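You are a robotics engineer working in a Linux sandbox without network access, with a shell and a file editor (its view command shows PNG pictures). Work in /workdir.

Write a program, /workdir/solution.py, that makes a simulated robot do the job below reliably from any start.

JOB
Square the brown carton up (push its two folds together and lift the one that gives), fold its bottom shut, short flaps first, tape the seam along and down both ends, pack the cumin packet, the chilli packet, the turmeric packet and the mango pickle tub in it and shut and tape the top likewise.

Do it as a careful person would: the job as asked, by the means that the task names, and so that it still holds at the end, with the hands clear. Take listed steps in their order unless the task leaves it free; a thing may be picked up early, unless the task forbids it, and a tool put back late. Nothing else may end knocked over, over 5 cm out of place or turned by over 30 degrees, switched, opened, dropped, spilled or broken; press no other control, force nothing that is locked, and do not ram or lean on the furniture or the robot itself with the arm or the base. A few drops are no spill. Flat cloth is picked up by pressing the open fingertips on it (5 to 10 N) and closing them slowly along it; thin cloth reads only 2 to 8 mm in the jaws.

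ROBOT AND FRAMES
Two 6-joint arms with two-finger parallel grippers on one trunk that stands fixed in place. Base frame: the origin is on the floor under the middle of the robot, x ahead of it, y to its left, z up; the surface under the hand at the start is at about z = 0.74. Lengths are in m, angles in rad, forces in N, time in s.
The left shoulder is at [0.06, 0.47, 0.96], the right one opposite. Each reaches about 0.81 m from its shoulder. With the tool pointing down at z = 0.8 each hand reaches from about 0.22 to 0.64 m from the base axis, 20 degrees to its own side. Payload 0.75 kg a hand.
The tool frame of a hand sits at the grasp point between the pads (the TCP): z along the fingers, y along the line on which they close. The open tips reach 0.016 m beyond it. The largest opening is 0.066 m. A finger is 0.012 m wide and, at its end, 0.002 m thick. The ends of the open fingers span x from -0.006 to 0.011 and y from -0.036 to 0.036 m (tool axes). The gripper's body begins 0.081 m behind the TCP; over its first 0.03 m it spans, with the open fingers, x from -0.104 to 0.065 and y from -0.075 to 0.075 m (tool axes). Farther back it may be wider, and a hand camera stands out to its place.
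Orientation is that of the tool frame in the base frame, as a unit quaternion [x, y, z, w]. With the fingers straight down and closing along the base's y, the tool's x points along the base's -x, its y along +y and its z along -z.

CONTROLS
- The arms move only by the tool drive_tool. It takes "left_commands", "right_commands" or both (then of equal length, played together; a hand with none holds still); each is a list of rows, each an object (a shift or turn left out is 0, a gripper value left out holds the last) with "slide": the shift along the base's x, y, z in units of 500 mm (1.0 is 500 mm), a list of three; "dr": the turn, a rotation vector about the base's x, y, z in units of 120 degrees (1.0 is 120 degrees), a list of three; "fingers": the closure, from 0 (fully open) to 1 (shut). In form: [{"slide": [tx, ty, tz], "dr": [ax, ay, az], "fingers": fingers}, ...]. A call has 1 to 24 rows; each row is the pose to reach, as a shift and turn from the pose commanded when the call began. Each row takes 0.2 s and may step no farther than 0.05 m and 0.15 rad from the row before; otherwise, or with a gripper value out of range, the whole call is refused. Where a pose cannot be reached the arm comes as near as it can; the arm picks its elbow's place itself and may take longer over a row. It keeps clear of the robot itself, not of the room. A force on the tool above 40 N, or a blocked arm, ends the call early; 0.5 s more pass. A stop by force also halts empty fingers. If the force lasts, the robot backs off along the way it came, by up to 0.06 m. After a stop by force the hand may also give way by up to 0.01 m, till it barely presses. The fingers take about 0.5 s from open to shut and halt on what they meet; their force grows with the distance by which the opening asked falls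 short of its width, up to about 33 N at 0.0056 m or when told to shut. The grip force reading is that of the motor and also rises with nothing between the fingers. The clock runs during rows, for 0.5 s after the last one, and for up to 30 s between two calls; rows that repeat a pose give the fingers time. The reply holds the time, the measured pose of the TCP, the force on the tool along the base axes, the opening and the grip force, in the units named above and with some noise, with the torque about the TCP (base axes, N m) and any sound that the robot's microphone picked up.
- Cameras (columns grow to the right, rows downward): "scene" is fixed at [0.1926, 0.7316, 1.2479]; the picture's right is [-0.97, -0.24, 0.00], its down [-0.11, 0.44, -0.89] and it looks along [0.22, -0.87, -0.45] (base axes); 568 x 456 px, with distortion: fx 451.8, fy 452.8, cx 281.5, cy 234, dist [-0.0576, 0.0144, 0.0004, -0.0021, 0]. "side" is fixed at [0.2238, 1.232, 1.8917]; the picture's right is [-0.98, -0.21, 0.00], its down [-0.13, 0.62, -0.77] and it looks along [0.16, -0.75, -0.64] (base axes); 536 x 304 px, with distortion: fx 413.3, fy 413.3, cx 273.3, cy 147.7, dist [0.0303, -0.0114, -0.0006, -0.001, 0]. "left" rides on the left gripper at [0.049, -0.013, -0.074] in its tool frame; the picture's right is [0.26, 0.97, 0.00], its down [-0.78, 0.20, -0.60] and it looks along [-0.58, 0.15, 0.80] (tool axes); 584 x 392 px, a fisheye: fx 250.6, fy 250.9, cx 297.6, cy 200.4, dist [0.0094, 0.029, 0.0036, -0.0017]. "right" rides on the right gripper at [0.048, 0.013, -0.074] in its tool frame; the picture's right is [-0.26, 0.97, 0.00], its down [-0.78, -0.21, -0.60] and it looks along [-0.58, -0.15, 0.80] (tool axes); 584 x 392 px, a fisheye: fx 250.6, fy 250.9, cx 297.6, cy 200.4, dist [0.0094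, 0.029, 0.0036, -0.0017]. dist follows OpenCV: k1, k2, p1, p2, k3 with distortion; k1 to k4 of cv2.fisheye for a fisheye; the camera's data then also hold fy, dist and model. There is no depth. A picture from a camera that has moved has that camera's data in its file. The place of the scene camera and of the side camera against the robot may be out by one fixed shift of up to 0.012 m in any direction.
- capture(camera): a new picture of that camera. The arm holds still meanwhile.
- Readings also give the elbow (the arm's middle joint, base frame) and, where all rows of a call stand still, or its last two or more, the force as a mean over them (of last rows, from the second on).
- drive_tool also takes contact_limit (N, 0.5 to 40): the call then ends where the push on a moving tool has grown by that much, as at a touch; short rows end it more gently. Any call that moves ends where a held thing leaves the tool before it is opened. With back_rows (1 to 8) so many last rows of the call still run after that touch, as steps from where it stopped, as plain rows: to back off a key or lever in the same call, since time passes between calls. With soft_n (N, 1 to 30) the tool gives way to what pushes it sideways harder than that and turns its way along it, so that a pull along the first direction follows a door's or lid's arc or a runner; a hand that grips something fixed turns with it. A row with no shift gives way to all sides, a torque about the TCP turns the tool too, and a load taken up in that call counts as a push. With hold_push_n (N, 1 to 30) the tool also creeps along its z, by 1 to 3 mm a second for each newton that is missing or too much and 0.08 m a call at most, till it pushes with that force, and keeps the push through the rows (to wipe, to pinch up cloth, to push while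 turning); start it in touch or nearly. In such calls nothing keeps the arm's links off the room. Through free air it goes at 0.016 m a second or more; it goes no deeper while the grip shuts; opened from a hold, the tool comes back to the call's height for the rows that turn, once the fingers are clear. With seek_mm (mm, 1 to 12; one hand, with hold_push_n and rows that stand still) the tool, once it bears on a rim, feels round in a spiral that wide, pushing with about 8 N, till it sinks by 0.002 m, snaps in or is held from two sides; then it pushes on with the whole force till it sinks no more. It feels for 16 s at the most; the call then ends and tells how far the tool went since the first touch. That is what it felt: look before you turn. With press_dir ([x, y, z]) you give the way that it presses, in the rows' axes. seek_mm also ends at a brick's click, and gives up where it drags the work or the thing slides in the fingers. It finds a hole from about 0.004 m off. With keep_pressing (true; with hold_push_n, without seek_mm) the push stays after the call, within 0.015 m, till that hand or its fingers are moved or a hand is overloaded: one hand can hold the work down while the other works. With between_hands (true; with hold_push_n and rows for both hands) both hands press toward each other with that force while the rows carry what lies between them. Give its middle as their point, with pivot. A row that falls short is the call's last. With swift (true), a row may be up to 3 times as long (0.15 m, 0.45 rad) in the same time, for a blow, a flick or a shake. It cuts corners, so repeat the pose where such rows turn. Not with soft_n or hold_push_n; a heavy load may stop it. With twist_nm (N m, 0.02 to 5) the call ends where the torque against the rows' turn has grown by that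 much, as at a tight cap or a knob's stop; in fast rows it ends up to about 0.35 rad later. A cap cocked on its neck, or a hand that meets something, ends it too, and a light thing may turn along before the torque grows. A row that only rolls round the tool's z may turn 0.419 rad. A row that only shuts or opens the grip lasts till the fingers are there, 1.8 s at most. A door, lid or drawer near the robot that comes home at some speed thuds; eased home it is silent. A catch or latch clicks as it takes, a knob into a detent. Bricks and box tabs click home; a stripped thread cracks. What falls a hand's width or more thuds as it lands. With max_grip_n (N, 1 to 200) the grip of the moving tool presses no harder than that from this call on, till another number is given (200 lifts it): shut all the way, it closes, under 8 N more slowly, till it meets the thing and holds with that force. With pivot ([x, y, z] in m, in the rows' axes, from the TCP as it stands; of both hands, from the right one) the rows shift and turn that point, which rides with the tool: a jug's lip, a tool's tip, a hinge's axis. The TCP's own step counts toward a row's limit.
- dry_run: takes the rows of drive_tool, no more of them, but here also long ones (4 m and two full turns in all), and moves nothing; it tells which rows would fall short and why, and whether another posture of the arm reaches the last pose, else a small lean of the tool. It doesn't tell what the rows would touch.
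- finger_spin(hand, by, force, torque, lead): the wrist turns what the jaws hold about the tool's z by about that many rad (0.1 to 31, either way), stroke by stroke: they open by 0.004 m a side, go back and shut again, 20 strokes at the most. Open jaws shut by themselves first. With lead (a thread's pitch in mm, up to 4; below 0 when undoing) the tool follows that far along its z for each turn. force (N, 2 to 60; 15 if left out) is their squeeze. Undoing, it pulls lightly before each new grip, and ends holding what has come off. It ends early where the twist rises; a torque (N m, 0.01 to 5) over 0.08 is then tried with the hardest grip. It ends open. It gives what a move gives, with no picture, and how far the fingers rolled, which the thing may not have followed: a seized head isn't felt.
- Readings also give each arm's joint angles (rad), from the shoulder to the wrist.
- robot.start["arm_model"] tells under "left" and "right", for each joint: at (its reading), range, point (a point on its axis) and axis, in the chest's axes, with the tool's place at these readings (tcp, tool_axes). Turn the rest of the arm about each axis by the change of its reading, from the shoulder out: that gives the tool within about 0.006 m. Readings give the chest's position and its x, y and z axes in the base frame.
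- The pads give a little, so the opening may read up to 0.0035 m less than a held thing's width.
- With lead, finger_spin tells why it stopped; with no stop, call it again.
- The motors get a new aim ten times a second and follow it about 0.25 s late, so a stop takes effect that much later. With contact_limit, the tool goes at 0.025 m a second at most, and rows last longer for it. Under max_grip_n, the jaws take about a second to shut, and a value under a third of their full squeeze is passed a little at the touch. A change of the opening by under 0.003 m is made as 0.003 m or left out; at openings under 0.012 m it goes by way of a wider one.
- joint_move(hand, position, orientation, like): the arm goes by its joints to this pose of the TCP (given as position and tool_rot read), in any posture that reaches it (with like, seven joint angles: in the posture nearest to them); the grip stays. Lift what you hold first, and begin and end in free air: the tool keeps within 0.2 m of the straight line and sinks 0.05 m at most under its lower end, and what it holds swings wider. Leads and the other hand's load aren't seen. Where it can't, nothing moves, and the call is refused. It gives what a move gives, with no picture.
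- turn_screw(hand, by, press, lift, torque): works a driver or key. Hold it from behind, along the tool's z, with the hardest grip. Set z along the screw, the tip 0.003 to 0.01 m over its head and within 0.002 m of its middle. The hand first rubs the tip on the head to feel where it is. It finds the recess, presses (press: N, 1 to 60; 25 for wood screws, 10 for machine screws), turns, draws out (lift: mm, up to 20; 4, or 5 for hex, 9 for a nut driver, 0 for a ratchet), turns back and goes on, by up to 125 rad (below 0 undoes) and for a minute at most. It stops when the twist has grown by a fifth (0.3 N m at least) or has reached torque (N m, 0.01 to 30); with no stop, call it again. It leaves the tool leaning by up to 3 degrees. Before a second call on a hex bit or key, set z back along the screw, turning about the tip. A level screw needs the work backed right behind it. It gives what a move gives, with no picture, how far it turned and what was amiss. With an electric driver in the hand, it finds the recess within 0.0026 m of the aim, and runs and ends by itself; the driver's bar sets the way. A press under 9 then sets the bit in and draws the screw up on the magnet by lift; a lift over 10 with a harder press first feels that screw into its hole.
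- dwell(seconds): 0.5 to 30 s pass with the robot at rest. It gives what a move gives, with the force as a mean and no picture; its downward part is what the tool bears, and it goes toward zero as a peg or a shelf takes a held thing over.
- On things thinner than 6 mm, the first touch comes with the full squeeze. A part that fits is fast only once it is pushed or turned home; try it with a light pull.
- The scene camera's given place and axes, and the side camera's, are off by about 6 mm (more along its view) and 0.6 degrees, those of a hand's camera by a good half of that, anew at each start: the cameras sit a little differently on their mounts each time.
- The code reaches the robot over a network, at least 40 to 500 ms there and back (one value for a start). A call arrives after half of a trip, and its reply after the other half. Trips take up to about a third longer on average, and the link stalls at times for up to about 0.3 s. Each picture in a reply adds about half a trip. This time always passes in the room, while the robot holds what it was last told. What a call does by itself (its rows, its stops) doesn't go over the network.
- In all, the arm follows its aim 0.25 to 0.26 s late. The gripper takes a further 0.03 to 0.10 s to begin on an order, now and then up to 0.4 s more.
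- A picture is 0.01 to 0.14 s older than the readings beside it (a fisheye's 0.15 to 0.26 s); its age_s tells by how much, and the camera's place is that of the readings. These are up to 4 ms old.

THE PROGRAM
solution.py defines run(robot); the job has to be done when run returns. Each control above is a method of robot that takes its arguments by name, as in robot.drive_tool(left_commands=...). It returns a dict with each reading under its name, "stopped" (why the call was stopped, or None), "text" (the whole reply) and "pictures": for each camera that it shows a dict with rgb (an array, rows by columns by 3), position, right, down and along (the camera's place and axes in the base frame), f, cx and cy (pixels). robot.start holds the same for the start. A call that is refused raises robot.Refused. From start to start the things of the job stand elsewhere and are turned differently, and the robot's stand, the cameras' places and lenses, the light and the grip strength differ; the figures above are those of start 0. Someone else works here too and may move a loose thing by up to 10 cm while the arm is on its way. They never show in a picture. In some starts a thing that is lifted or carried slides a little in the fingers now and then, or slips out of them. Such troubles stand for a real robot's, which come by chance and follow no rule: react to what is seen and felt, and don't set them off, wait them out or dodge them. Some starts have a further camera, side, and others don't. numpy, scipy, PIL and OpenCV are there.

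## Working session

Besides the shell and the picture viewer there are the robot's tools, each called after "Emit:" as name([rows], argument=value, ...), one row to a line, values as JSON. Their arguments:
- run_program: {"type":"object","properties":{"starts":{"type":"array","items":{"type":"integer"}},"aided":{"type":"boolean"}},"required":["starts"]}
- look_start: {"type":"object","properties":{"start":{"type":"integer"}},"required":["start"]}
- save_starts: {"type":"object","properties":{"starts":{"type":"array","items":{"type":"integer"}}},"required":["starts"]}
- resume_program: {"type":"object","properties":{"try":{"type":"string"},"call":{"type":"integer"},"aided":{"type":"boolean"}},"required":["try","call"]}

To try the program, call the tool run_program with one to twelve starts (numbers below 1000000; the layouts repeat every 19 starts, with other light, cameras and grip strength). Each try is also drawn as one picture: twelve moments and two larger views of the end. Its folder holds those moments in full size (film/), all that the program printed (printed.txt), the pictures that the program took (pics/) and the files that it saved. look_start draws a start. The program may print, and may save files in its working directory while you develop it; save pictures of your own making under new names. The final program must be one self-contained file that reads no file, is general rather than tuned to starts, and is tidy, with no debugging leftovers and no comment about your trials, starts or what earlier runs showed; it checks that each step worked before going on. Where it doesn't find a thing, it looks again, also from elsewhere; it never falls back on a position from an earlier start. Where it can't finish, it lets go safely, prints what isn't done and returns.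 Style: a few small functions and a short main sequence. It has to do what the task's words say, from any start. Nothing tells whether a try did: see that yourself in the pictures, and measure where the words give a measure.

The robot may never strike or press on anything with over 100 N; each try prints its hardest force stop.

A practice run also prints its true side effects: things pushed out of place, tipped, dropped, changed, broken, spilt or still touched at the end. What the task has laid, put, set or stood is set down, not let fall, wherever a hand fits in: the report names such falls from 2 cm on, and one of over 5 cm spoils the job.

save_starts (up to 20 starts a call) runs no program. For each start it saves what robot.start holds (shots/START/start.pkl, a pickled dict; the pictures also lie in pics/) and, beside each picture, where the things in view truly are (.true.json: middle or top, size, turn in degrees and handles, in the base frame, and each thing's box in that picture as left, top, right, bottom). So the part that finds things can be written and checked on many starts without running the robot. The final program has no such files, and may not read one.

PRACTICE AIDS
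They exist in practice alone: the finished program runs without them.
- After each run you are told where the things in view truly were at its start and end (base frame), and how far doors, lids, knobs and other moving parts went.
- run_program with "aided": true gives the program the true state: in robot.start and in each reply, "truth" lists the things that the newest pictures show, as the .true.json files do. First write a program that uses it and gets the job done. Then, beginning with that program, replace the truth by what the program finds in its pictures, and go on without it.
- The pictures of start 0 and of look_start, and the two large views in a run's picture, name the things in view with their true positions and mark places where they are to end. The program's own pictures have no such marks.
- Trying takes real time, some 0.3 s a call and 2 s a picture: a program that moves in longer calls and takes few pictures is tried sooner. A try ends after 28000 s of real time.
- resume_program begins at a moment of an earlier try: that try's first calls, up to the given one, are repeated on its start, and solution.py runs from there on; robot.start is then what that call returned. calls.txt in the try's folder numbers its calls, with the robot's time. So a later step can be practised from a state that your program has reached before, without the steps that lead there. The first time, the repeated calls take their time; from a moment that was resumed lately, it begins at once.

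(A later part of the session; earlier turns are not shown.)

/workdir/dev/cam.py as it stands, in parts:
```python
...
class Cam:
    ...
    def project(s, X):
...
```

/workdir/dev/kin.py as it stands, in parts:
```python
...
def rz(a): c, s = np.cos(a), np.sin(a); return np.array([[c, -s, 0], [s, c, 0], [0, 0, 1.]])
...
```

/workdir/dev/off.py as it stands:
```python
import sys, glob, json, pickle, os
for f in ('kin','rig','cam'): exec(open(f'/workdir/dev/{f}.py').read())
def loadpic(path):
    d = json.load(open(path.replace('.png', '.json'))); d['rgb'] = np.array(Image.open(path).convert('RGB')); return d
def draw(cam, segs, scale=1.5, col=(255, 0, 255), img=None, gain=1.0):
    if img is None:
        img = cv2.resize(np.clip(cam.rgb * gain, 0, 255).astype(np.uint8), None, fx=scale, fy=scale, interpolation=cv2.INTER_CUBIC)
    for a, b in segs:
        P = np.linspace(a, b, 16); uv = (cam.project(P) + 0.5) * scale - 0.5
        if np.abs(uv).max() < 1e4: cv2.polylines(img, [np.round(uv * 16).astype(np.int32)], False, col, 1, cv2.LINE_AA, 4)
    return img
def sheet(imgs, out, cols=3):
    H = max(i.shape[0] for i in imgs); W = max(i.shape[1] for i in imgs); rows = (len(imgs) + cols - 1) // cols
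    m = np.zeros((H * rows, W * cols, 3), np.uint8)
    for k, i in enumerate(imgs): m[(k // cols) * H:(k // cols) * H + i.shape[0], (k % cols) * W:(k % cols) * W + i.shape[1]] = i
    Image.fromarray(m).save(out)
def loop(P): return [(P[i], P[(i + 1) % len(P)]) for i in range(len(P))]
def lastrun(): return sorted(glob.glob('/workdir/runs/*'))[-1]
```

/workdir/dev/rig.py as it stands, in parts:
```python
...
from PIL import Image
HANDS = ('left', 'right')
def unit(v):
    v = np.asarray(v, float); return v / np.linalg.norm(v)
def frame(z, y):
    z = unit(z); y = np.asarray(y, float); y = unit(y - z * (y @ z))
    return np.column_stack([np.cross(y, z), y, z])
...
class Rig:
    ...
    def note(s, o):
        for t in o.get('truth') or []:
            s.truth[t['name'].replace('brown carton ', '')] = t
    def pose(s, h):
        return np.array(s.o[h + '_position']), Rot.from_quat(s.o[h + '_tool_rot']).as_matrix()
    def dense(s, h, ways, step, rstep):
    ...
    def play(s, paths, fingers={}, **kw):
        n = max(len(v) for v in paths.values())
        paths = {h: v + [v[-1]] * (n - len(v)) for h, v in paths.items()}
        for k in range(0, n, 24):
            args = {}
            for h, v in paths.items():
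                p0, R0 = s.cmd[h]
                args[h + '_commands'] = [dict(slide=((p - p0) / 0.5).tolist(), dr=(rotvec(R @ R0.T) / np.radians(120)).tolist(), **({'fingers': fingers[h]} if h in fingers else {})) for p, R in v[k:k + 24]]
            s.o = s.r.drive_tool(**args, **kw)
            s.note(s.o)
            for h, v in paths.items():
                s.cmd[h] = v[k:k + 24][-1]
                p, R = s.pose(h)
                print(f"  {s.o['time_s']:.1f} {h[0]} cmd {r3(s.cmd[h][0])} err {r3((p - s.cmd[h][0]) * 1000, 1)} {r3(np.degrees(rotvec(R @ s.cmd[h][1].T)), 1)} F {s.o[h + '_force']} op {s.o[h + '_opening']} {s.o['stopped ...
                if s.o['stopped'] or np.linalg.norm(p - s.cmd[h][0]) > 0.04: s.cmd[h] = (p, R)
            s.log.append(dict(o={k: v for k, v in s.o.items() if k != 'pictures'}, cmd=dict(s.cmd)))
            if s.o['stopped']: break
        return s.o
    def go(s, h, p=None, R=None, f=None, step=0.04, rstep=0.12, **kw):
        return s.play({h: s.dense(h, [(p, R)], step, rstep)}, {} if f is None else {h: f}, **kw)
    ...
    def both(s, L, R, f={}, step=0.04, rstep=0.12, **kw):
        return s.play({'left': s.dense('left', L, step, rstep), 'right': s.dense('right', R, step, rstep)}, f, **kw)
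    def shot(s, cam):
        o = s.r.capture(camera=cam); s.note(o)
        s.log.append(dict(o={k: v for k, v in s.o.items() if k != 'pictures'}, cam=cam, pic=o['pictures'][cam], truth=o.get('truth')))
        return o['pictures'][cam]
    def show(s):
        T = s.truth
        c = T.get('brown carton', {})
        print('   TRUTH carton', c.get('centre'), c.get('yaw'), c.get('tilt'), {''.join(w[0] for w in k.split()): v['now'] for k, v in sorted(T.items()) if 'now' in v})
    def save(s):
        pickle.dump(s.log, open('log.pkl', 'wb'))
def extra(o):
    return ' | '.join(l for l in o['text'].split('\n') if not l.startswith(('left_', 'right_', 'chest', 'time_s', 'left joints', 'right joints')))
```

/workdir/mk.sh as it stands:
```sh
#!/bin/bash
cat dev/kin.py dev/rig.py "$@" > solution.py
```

View /workdir/tmp/a.png

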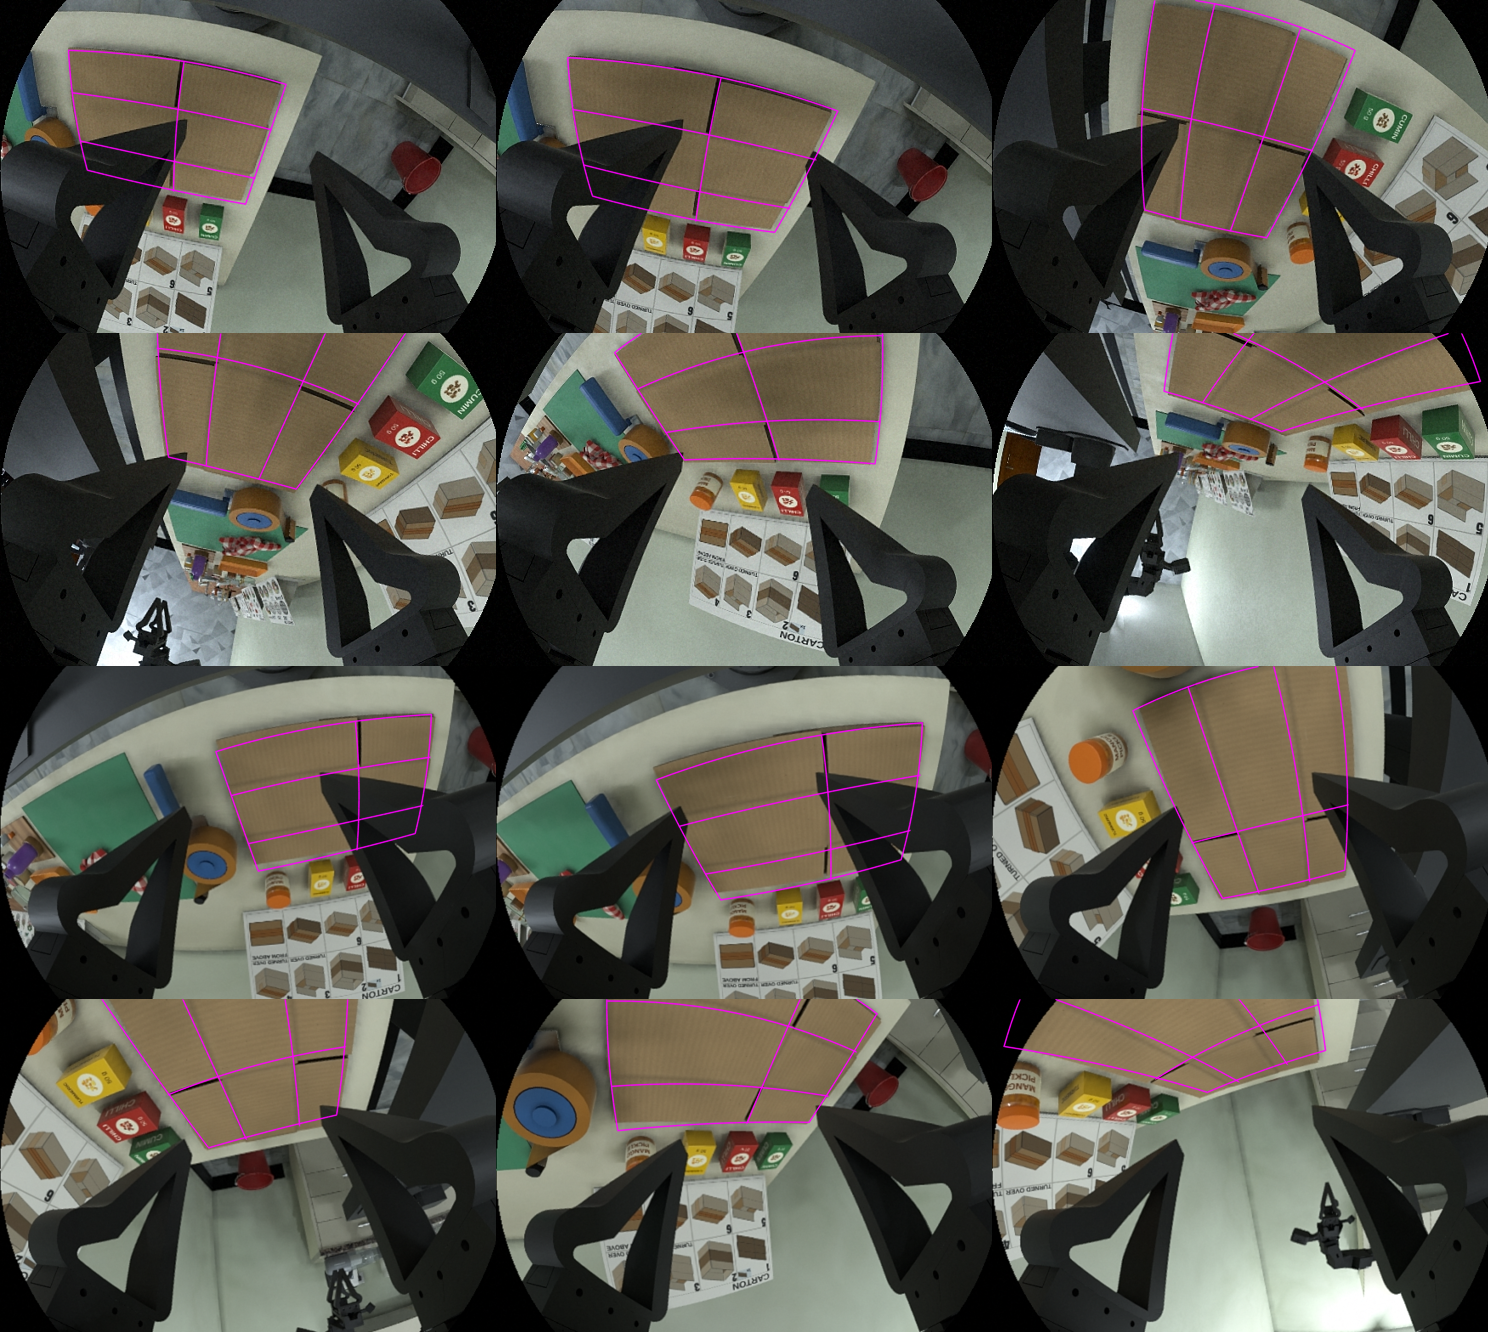

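View /workdir/tmp/b.png

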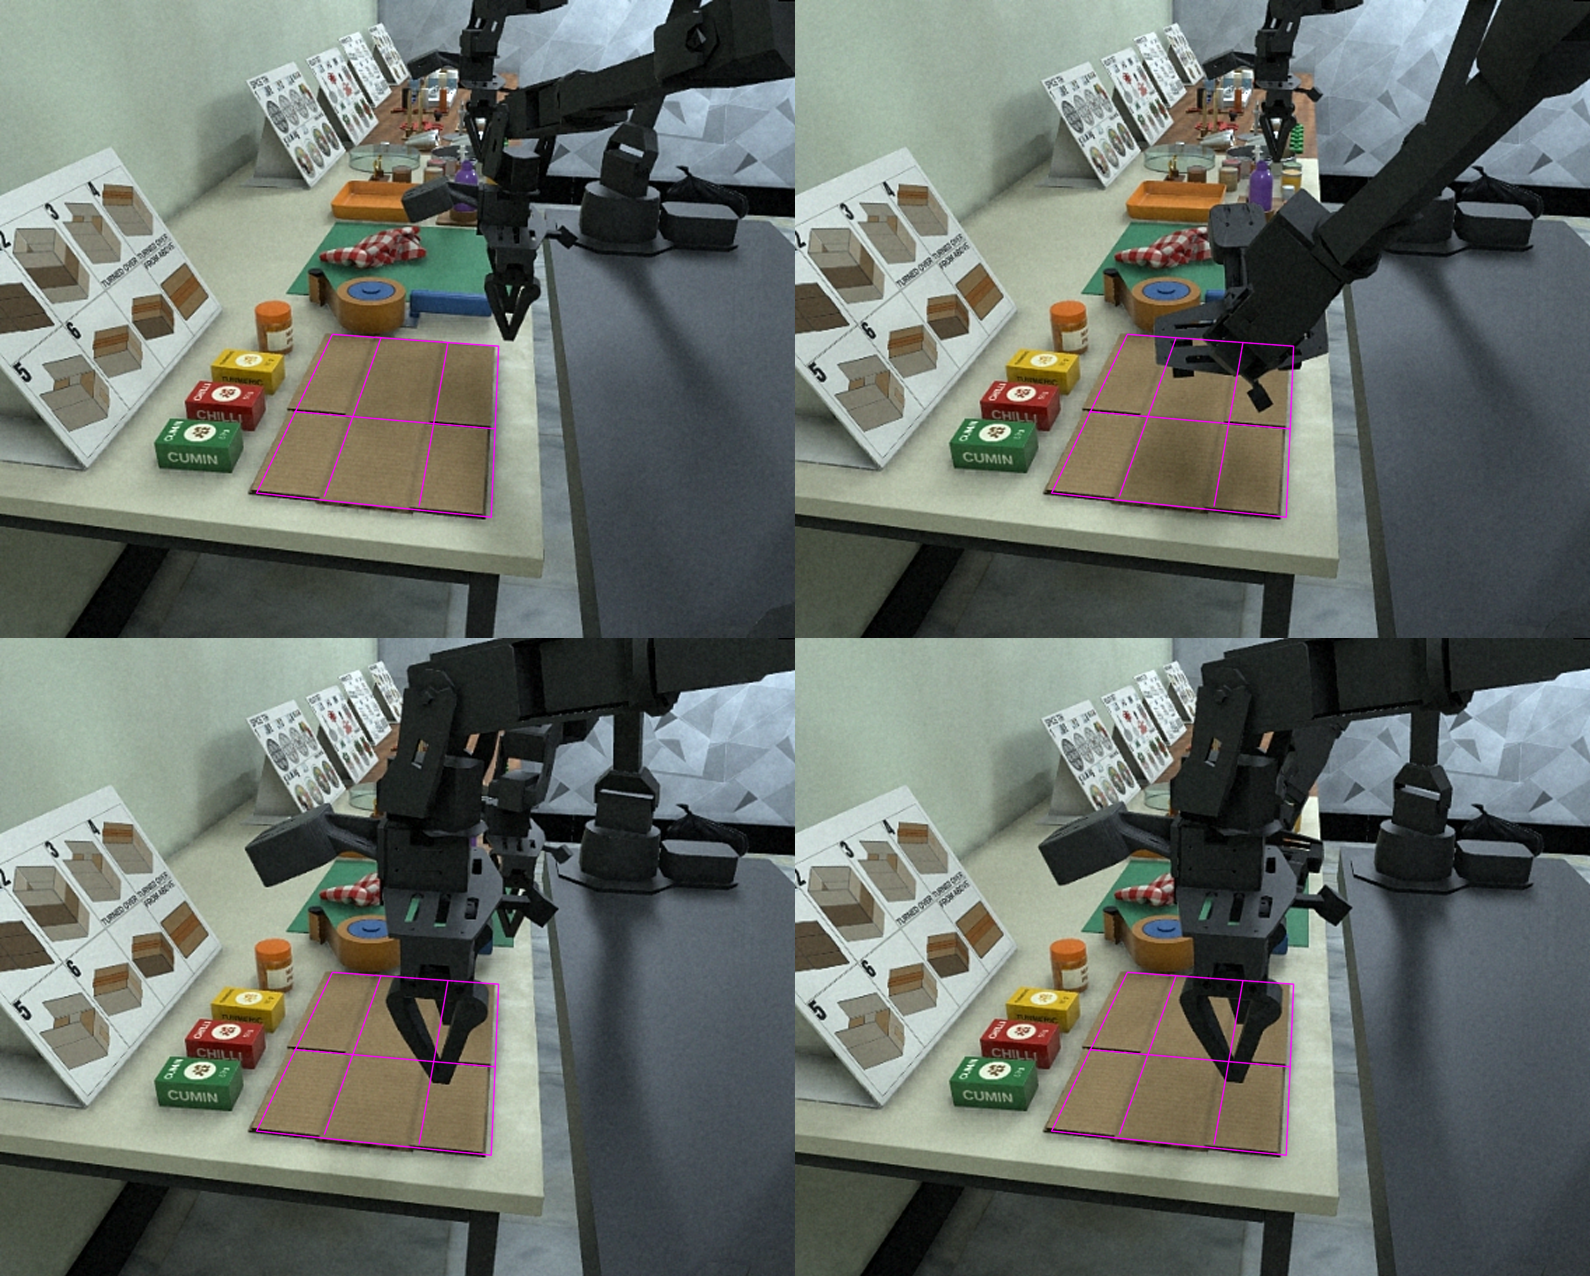

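```bash
cd /workdir; python3 - <<'EOF'
import re
s=open('dev/rig.py').read()
s=s.replace("HANDS = ('left', 'right')","HANDS = ('left', 'right')\ndef say(*a):\n    with open('say.txt', 'a') as f: print(*a, file=f)")
s=s.replace("                print(f\"  {s.o['time_s']","                say(f\"  {s.o['time_s']").replace("        print('   TRUTH","        say('   TRUTH")
s=s.replace("{s.o['stopped'] or ''} {extra(s.o)}","{extra(s.o)}").replace("'left joints', 'right joints')","'left joints', 'right joints', 'stops so far', 'truth')")
open('dev/rig.py','w').write(s)
exec(open('dev/off.py').read())
L=pickle.load(open('runs/003_start1/log.pkl','rb'))
for e in L[:8]: print(e.get('cam'), [t['name'].replace('brown carton','') for t in (e.get('truth') or e['o'].get('truth') or [])])
EOF
cat > dev/e2.py <<'EOF'
def settle(b, goals, n=2, **kw):
    for _ in range(n):
        paths = {}
        for h, (p, R) in goals.items():
            pm, Rm = b.pose(h); pc, Rc = b.cmd[h]
            paths[h] = b.dense(h, [(pc + (np.array(p) - pm), R @ Rm.T @ Rc)], 0.04, 0.12)
        b.play(paths, **kw)
def run(robot):
    b = Rig(robot)
    # portraits of the right hand
    RL = frame([0, -1, -0.35], [1, 0, 0]); down = frame([0, 0, -1], [0, 1, 0])
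    b.both([([0.30, 0.35, 1.0], down)], [([0.30, -0.35, 1.0], down)])
    b.both([([0.36, 0.12, 0.97], frame([0, -1, -1], [1, 0, 0]))], [([0.36, -0.08, 0.95], down)], f={'left': 0, 'right': 1})
    b.shot('left'); b.shot('scene')
    b.go('right', None, rz(np.pi / 2) @ down); b.shot('left'); b.shot('scene')
    b.go('right', f=0); b.shot('left'); b.shot('scene')
    b.go('right', None, down); b.shot('left')
    t = np.radians(45)
    RL = frame([0, -np.sin(t), -np.cos(t)], [1, 0, 0]); RR = frame([0, np.sin(t), -np.cos(t)], [0, 1, 0])
    pl = np.array([0.385, 0.175 + 0.03, 0.762]); pr = np.array([0.385, -0.185 - 0.018, 0.755])
    b.both([(pl + [0, 0, 0.15], RL), (pl + [0, 0, 0.03], RL)], [(pr + [0, 0.0, 0.15], RR), (pr + [0, 0.0, 0.08], RR)], f={'left': 0, 'right': 1})
    b.shot('scene'); b.shot('right'); b.shot('left'); b.show()
    b.save()
EOF
./mk.sh dev/e2.py
```

```text
None ['', 'cumin packet', ' inside', 'chilli packet', 'turmeric packet', 'mango pickle tub', 'blue tape gun', ' right bottom flap', 'duster', ' left bottom flap', ' right wall', ' left wall', ' back bottom flap', ' back wall', ' front bottom flap', ' left top flap']
scene ['', 'cumin packet', ' inside', 'chilli packet', 'turmeric packet', 'mango pickle tub', 'blue tape gun', ' right bottom flap', 'duster', ' left bottom flap', ' right wall', ' left wall', ' back bottom flap', ' back wall', ' front bottom flap', ' left top flap']
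None ['', 'cumin packet', ' inside', 'chilli packet', 'turmeric packet', 'mango pickle tub', ' left bottom flap', ' front bottom flap', ' left wall', 'blue tape gun', ' back bottom flap', ' left top flap', ' front top flap', ' back wall', ' right bottom flap', 'duster']
left ['', 'cumin packet', ' inside', 'chilli packet', 'turmeric packet', 'mango pickle tub', ' left bottom flap', ' front bottom flap', ' left wall', 'blue tape gun', ' back bottom flap', ' left top flap', ' front top flap', ' back wall', ' right bottom flap', 'duster']
None ['', 'cumin packet', ' inside', 'chilli packet', 'turmeric packet', 'mango pickle tub', ' left bottom flap', ' front bottom flap', ' back bottom flap', ' left wall', ' right bottom flap', ' back wall', ' right wall', ' left top flap', ' front top flap', 'blue tape gun']
left ['', 'cumin packet', ' inside', 'chilli packet', 'turmeric packet', 'mango pickle tub', ' left bottom flap', ' front bottom flap', ' back bottom flap', ' left wall', ' right bottom flap', ' back wall', ' right wall', ' left top flap', ' front top flap', 'blue tape gun']
scene ['', 'cumin packet', ' inside', 'chilli packet', 'turmeric packet', 'mango pickle tub', ' left bottom flap', ' front bottom flap', ' back bottom flap', ' left wall', ' right bottom flap', ' back wall', ' right wall', ' left top flap', ' front top flap', 'blue tape gun']
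None ['', 'cumin packet', ' inside', 'chilli packet', 'turmeric packet', 'mango pickle tub', ' left wall', ' left bottom flap', ' front bottom flap', ' left top flap', ' front top flap', 'blue tape gun', ' back wall', ' back bottom flap', ' back top flap', ' right wall']
```

Emit:
run_program(starts=[1], aided=true)

```text
start 1: the program ran to its end; ended at 22 s after 16 calls; force stops 0; side effects: none; picture: runs/004_start1/film.png
truly, at the start (base frame, m): brown carton middle [0.385, 0.07, 0.742], turned -90.0 degrees; cumin packet middle [0.585, 0.12, 0.758], turned -87.0 degrees; brown carton inside top [0.34, 0.07, 0.818], turned -90.0 degrees; chilli packet middle [0.585, 0.037, 0.758], turned -89.0 degrees; turmeric packet middle [0.585, -0.047, 0.758], turned -93.0 degrees; mango pickle tub middle [0.578, -0.144, 0.774], turned -76.0 degrees; brown carton back bottom flap middle [0.296, -0.08, 0.751], turned to 0.0 degrees (shut 90.0, open 0.0); brown carton back wall middle [0.385, -0.08, 0.751], turned to 178.0 degrees (shut 90.0, open 0.0); brown carton right bottom flap middle [0.3, -0.11, 0.744], turned to -0.0 degrees (shut 90.0, open 0.0); brown carton right wall middle [0.385, -0.11, 0.744], turned to 2.0 degrees (shut 90.0, open 0.0); brown carton back top flap middle [0.474, -0.08, 0.751], turned to 0.0 degrees (shut 90.0, open 0.0); blue tape gun middle [0.419, -0.267, 0.769], turned 0.0 degrees; brown carton front bottom flap middle [0.296, 0.07, 0.742], turned to 0.0 degrees (shut 90.0, open 0.0); brown carton left bottom flap middle [0.3, 0.1, 0.748], turned to 0.0 degrees (shut 90.0, open 0.0); brown carton left wall middle [0.385, 0.1, 0.748], turned to 2.0 degrees (shut 90.0, open 0.0); brown carton front top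 flap middle [0.474, 0.07, 0.742], turned to 0.0 degrees (shut 90.0, open 0.0)
truly, at the end (base frame, m): brown carton middle [0.385, 0.07, 0.742], turned -90.0 degrees; cumin packet middle [0.585, 0.12, 0.758], turned -87.0 degrees; brown carton inside top [0.34, 0.07, 0.818], turned -90.0 degrees; chilli packet middle [0.585, 0.037, 0.758], turned -89.0 degrees; turmeric packet middle [0.585, -0.047, 0.758], turned -93.0 degrees; mango pickle tub middle [0.578, -0.144, 0.774], turned -76.0 degrees; brown carton left wall middle [0.385, 0.1, 0.748], turned to 2.0 degrees (shut 90.0, open 0.0); blue tape gun middle [0.419, -0.267, 0.769], turned 0.0 degrees; brown carton right wall middle [0.385, -0.11, 0.744], turned to 2.0 degrees (shut 90.0, open 0.0); brown carton left bottom flap middle [0.3, 0.1, 0.748], turned to 0.0 degrees (shut 90.0, open 0.0); brown carton left top flap middle [0.47, 0.1, 0.748], turned to 0.0 degrees (shut 90.0, open 0.0); brown carton back wall middle [0.385, -0.08, 0.751], turned to 178.0 degrees (shut 90.0, open 0.0); brown carton right bottom flap middle [0.3, -0.11, 0.744], turned to -0.0 degrees (shut 90.0, open 0.0); brown carton front bottom flap middle [0.296, 0.07, 0.742], turned to 0.0 degrees (shut 90.0, open 0.0); brown carton back bottom flap middle [0.296, -0.08, 0.751], turned to 0.0 degrees (shut 90.0, open 0.0); brown carton front top flap middle [0.474, 0.07, 0.742], turned to 0.0 degrees (shut 90.0, open 0.0)
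truly, parts that move: brown carton back bottom flap turns from 90 (shut) to 0 (open) degrees: 0 at the start, 0 to 0 on the way, 0 at the end; brown carton back wall turns from 90 (shut) to 0 (open) degrees: 178 at the start, 178 to 178 on the way, 178 at the end; brown carton right bottom flap turns from 90 (shut) to 0 (open) degrees: -0 at the start, -0 to -0 on the way, -0 at the end; brown carton right wall turns from 90 (shut) to 0 (open) degrees: 2 at the start, 2 to 2 on the way, 2 at the end; brown carton back top flap turns from 90 (shut) to 0 (open) degrees: 0 at the start, 0 to 0 on the way, 0 at the end; brown carton front bottom flap turns from 90 (shut) to 0 (open) degrees: 0 at the start, 0 to 0 on the way, 0 at the end; brown carton left bottom flap turns from 90 (shut) to 0 (open) degrees: 0 at the start, 0 to 0 on the way, 0 at the end; brown carton left wall turns from 90 (shut) to 0 (open) degrees: 2 at the start, 2 to 2 on the way, 2 at the end
```

```bash
cd /workdir; R=$(ls -d runs/* | tail -1); cat $R/say.txt; python3 - <<'EOF'
exec(open('dev/off.py').read())
L=pickle.load(open(lastrun()+'/log.pkl','rb'))
P=[e for e in L if e.get('cam')]
sheet([draw(Cam(e['pic']),[],1.3,gain=2.0) for e in P if e['cam']=='left'][:4],'tmp/a.png',2)
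sheet([draw(Cam(e['pic']),[],1.3,gain=1.8) for e in P if e['cam']=='scene'][-2:]+[draw(Cam(e['pic']),[],1.3) for e in P[-2:]],'tmp/b.png',2)
EOF
```

```text
  2.1 l cmd [0.3, 0.35, 1.0] err [-2.5, -1.7, 2.8] [-0.3, 0.3, 0.0] F [6.2, -4.8, 2.0] op 0.0659 
  2.1 r cmd [0.3, -0.35, 1.0] err [1.1, 0.6, 4.6] [0.5, 0.2, -0.2] F [6.4, 4.3, 2.3] op 0.0659 
  5.9 l cmd [0.36, 0.12, 0.97] err [-1.1, 4.4, -0.7] [0.4, 1.6, -0.1] F [-5.8, 6.2, -0.4] op 0.0659 
  5.9 r cmd [0.36, -0.08, 0.95] err [-1.0, -3.5, -2.4] [0.1, 0.3, 0.0] F [-7.8, -10.6, -1.8] op 0.0 
  10.4 r cmd [0.36, -0.08, 0.95] err [-3.6, -0.8, 0.8] [-0.3, 1.9, -0.2] F [-9.9, -11.1, -2.8] op 0.0 
  12.7 r cmd [0.36, -0.08, 0.95] err [-3.2, -0.6, 0.8] [-0.2, 1.9, -0.2] F [-4.2, -4.0, 0.2] op 0.0659 
  17.1 r cmd [0.36, -0.08, 0.95] err [0.8, -1.9, -5.4] [-0.3, 0.6, 0.1] F [5.9, 6.6, 0.3] op 0.0659 
  20.2 l cmd [0.385, 0.205, 0.792] err [-1.9, 0.3, 2.0] [-0.3, 1.3, -0.6] F [-2.5, -1.2, 3.0] op 0.0659 
  20.2 r cmd [0.385, -0.203, 0.835] err [-4.8, 0.7, 7.6] [0.7, -0.3, -0.1] F [1.5, 1.7, 3.7] op 0.0 
   TRUTH carton [0.385, 0.07, 0.742] -90.0 0 {'bbf': 0.0, 'btf': 0.0, 'bw': 178.0, 'fbf': 0.0, 'ftf': 0.0, 'lbf': 0.0, 'ltf': 0.0, 'lw': 2.0, 'rbf': -0.0, 'rw': 2.0}
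```

View /workdir/tmp/a.png

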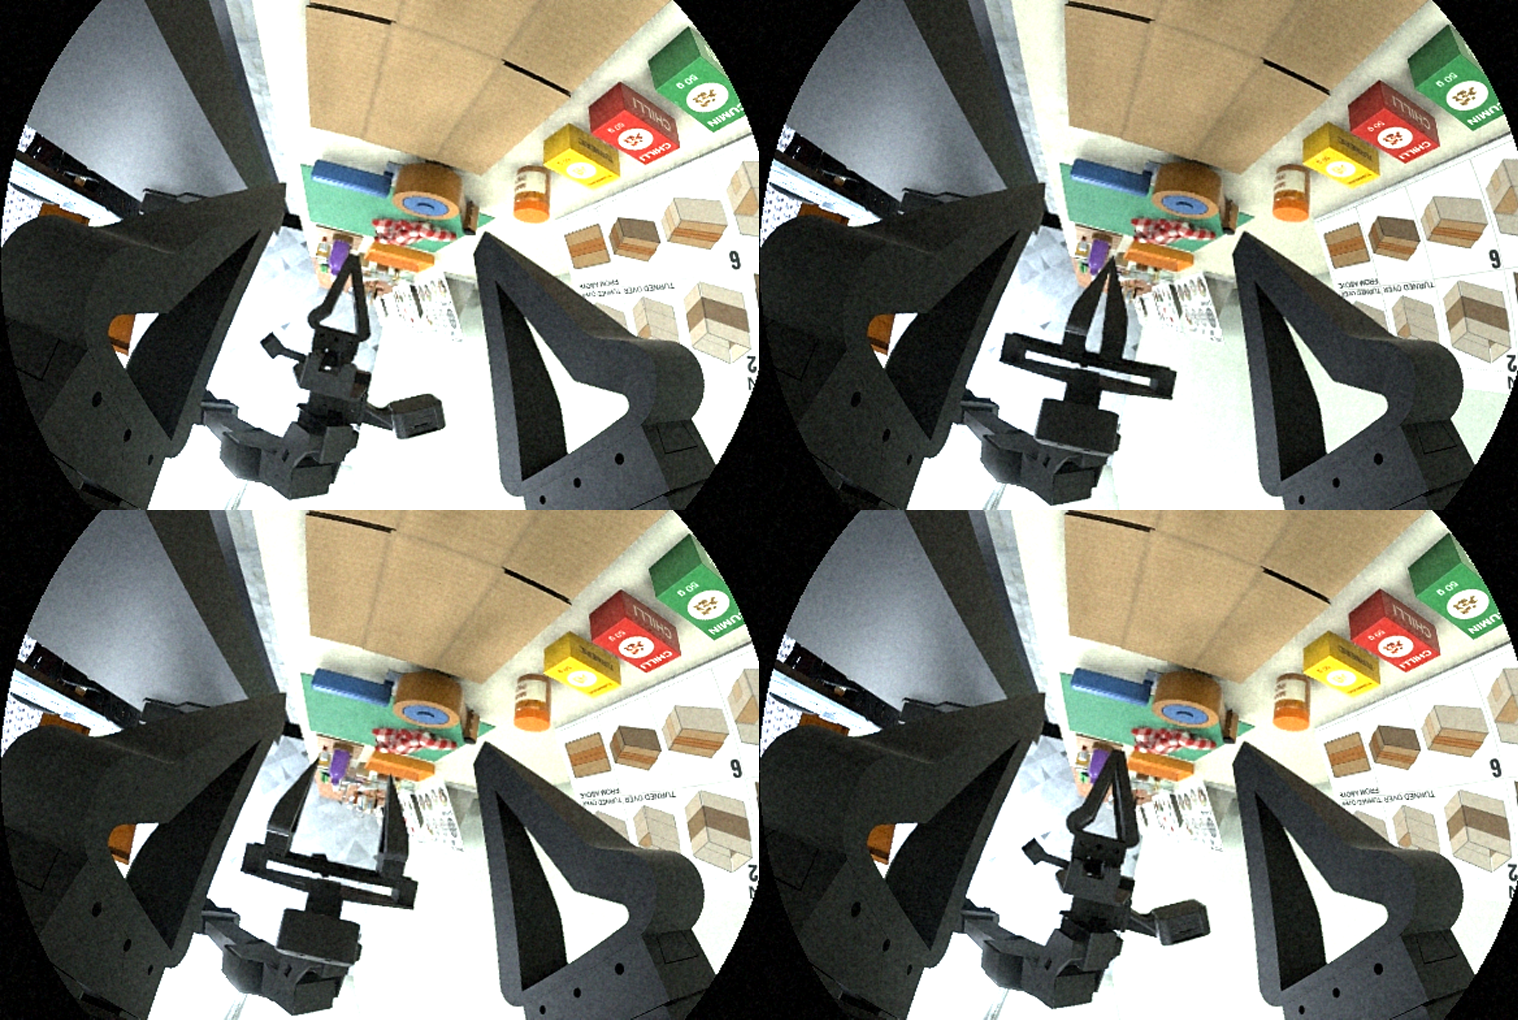

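View /workdir/tmp/b.png

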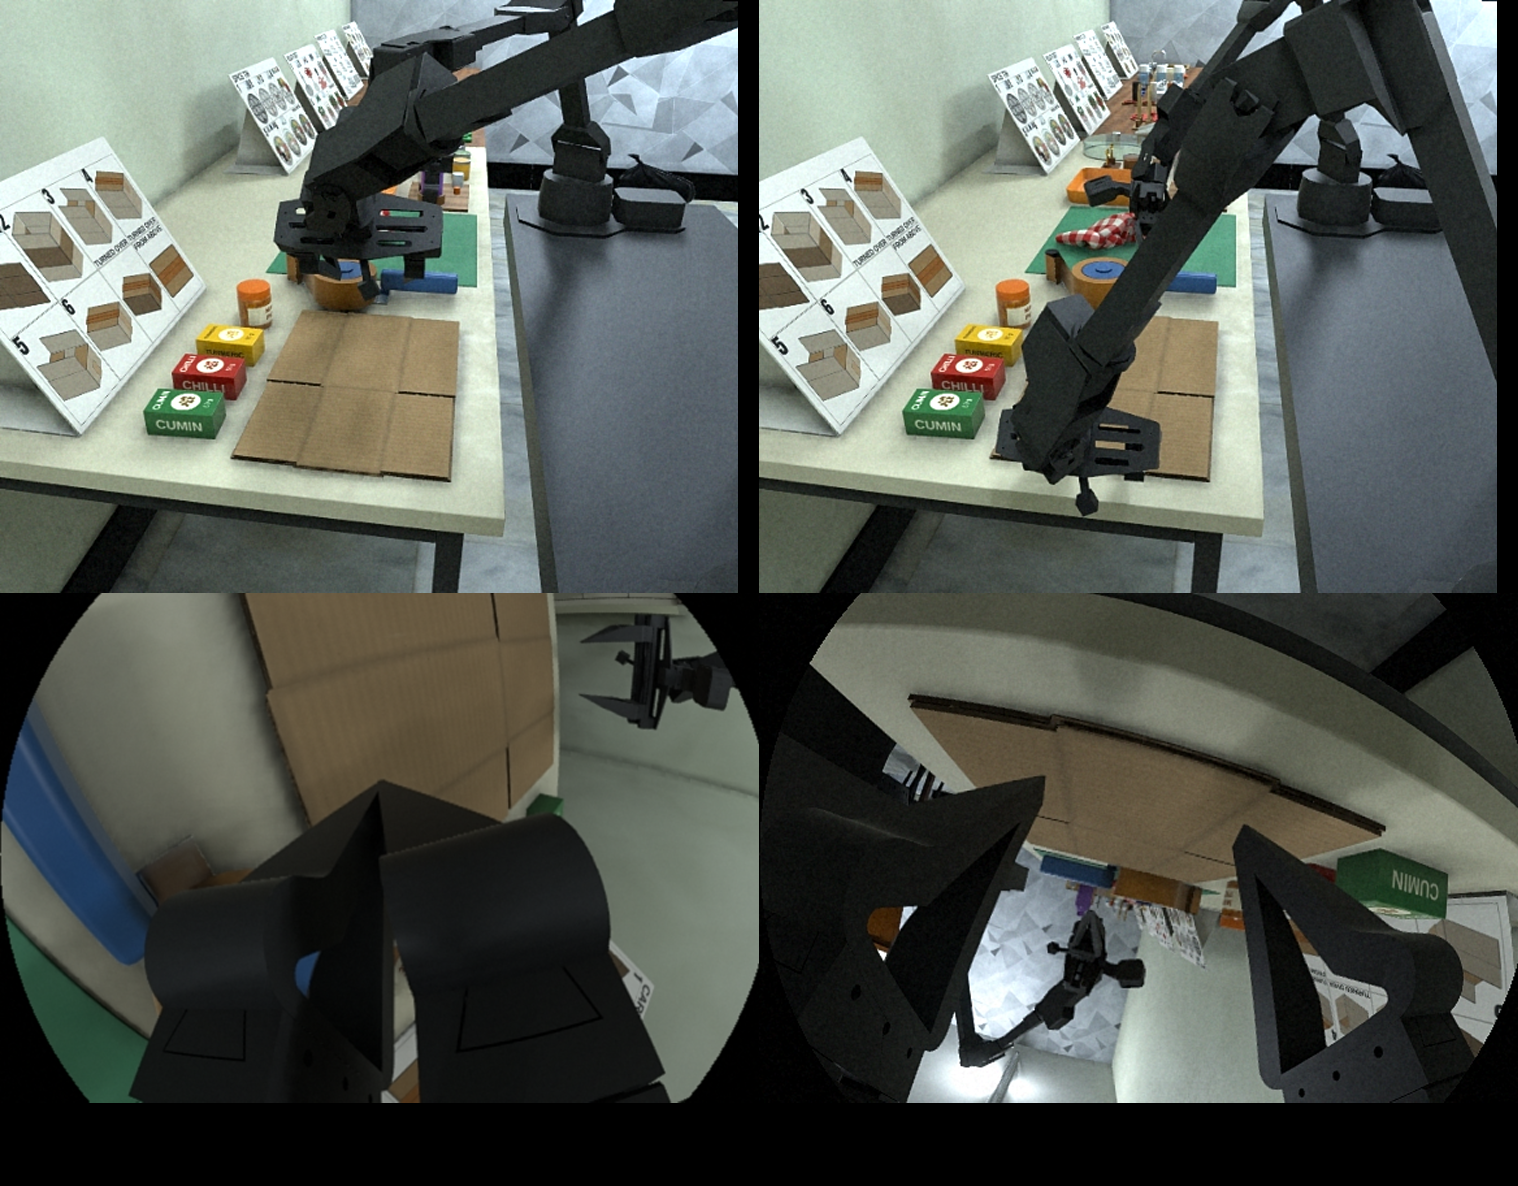

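```bash
cd /workdir; cat >> dev/off.py <<'EOF'
def rectify(cam, o, ex, ey, xr, yr, res=0.0004, gain=1.0, grid=0.02):
    xs = np.arange(xr[0], xr[1], res); ys = np.arange(yr[0], yr[1], res)
    X = np.asarray(o) + xs[None, :, None] * np.asarray(ex) + ys[:, None, None] * np.asarray(ey)
    uv = cam.project(X).astype(np.float32)
    im = cv2.remap(np.clip(cam.rgb * gain, 0, 255).astype(np.uint8), uv[..., 0], uv[..., 1], cv2.INTER_CUBIC)
    if grid:
        ov = im.copy()
        for g in np.arange(np.ceil(xr[0] / grid), xr[1] / grid):
            i = int(round((g * grid - xr[0]) / res)); cv2.line(ov, (i, 0), (i, len(ys)), (255, 0, 0), 1)
        for g in np.arange(np.ceil(yr[0] / grid), yr[1] / grid):
            i = int(round((g * grid - yr[0]) / res)); cv2.line(ov, (0, i), (len(xs), i), (255, 0, 0), 1)
        im = cv2.addWeighted(im, 0.7, ov, 0.3, 0)
        for g in np.arange(np.ceil(xr[0] / grid), xr[1] / grid):
            cv2.putText(im, f'{g*grid*1000:.0f}', (int((g * grid - xr[0]) / res) + 1, 10), 0, 0.35, (255, 255, 0), 1)
        for g in np.arange(np.ceil(yr[0] / grid), yr[1] / grid):
            cv2.putText(im, f'{g*grid*1000:.0f}', (1, int((g * grid - yr[0]) / res) - 1), 0, 0.35, (255, 255, 0), 1)
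    return im
EOF
python3 - <<'EOF'
exec(open('dev/off.py').read())
L=pickle.load(open(lastrun()+'/log.pkl','rb'))
P=[e for e in L if e.get('cam')=='left']
ims=[]
for e,ax in ((P[0],0),(P[1],1),(P[2],1)):
    o=e['o'];p=np.array(o['right_position']);R=Rot.from_quat(o['right_tool_rot']).as_matrix()
    ims.append(rectify(Cam(e['pic']),p,R[:,ax],R[:,2],(-0.13,0.1),(-0.22,0.03),gain=2.5))
g=[]
for n,z in (('011',0.798),('015',0.798),('015',0.742)):
    c=Cam(loadpic(f'runs/002_start1/pics/{n}_right.png'))
    g.append(rectify(c,[0.419,-0.267,z],[0,-1,0],[-1,0,0],(-0.115,0.115),(-0.17,0.17),gain=1.5))
sheet(ims,'tmp/a.png',3);sheet(g,'tmp/b.png',3)
EOF
```

```text
(no output)
```

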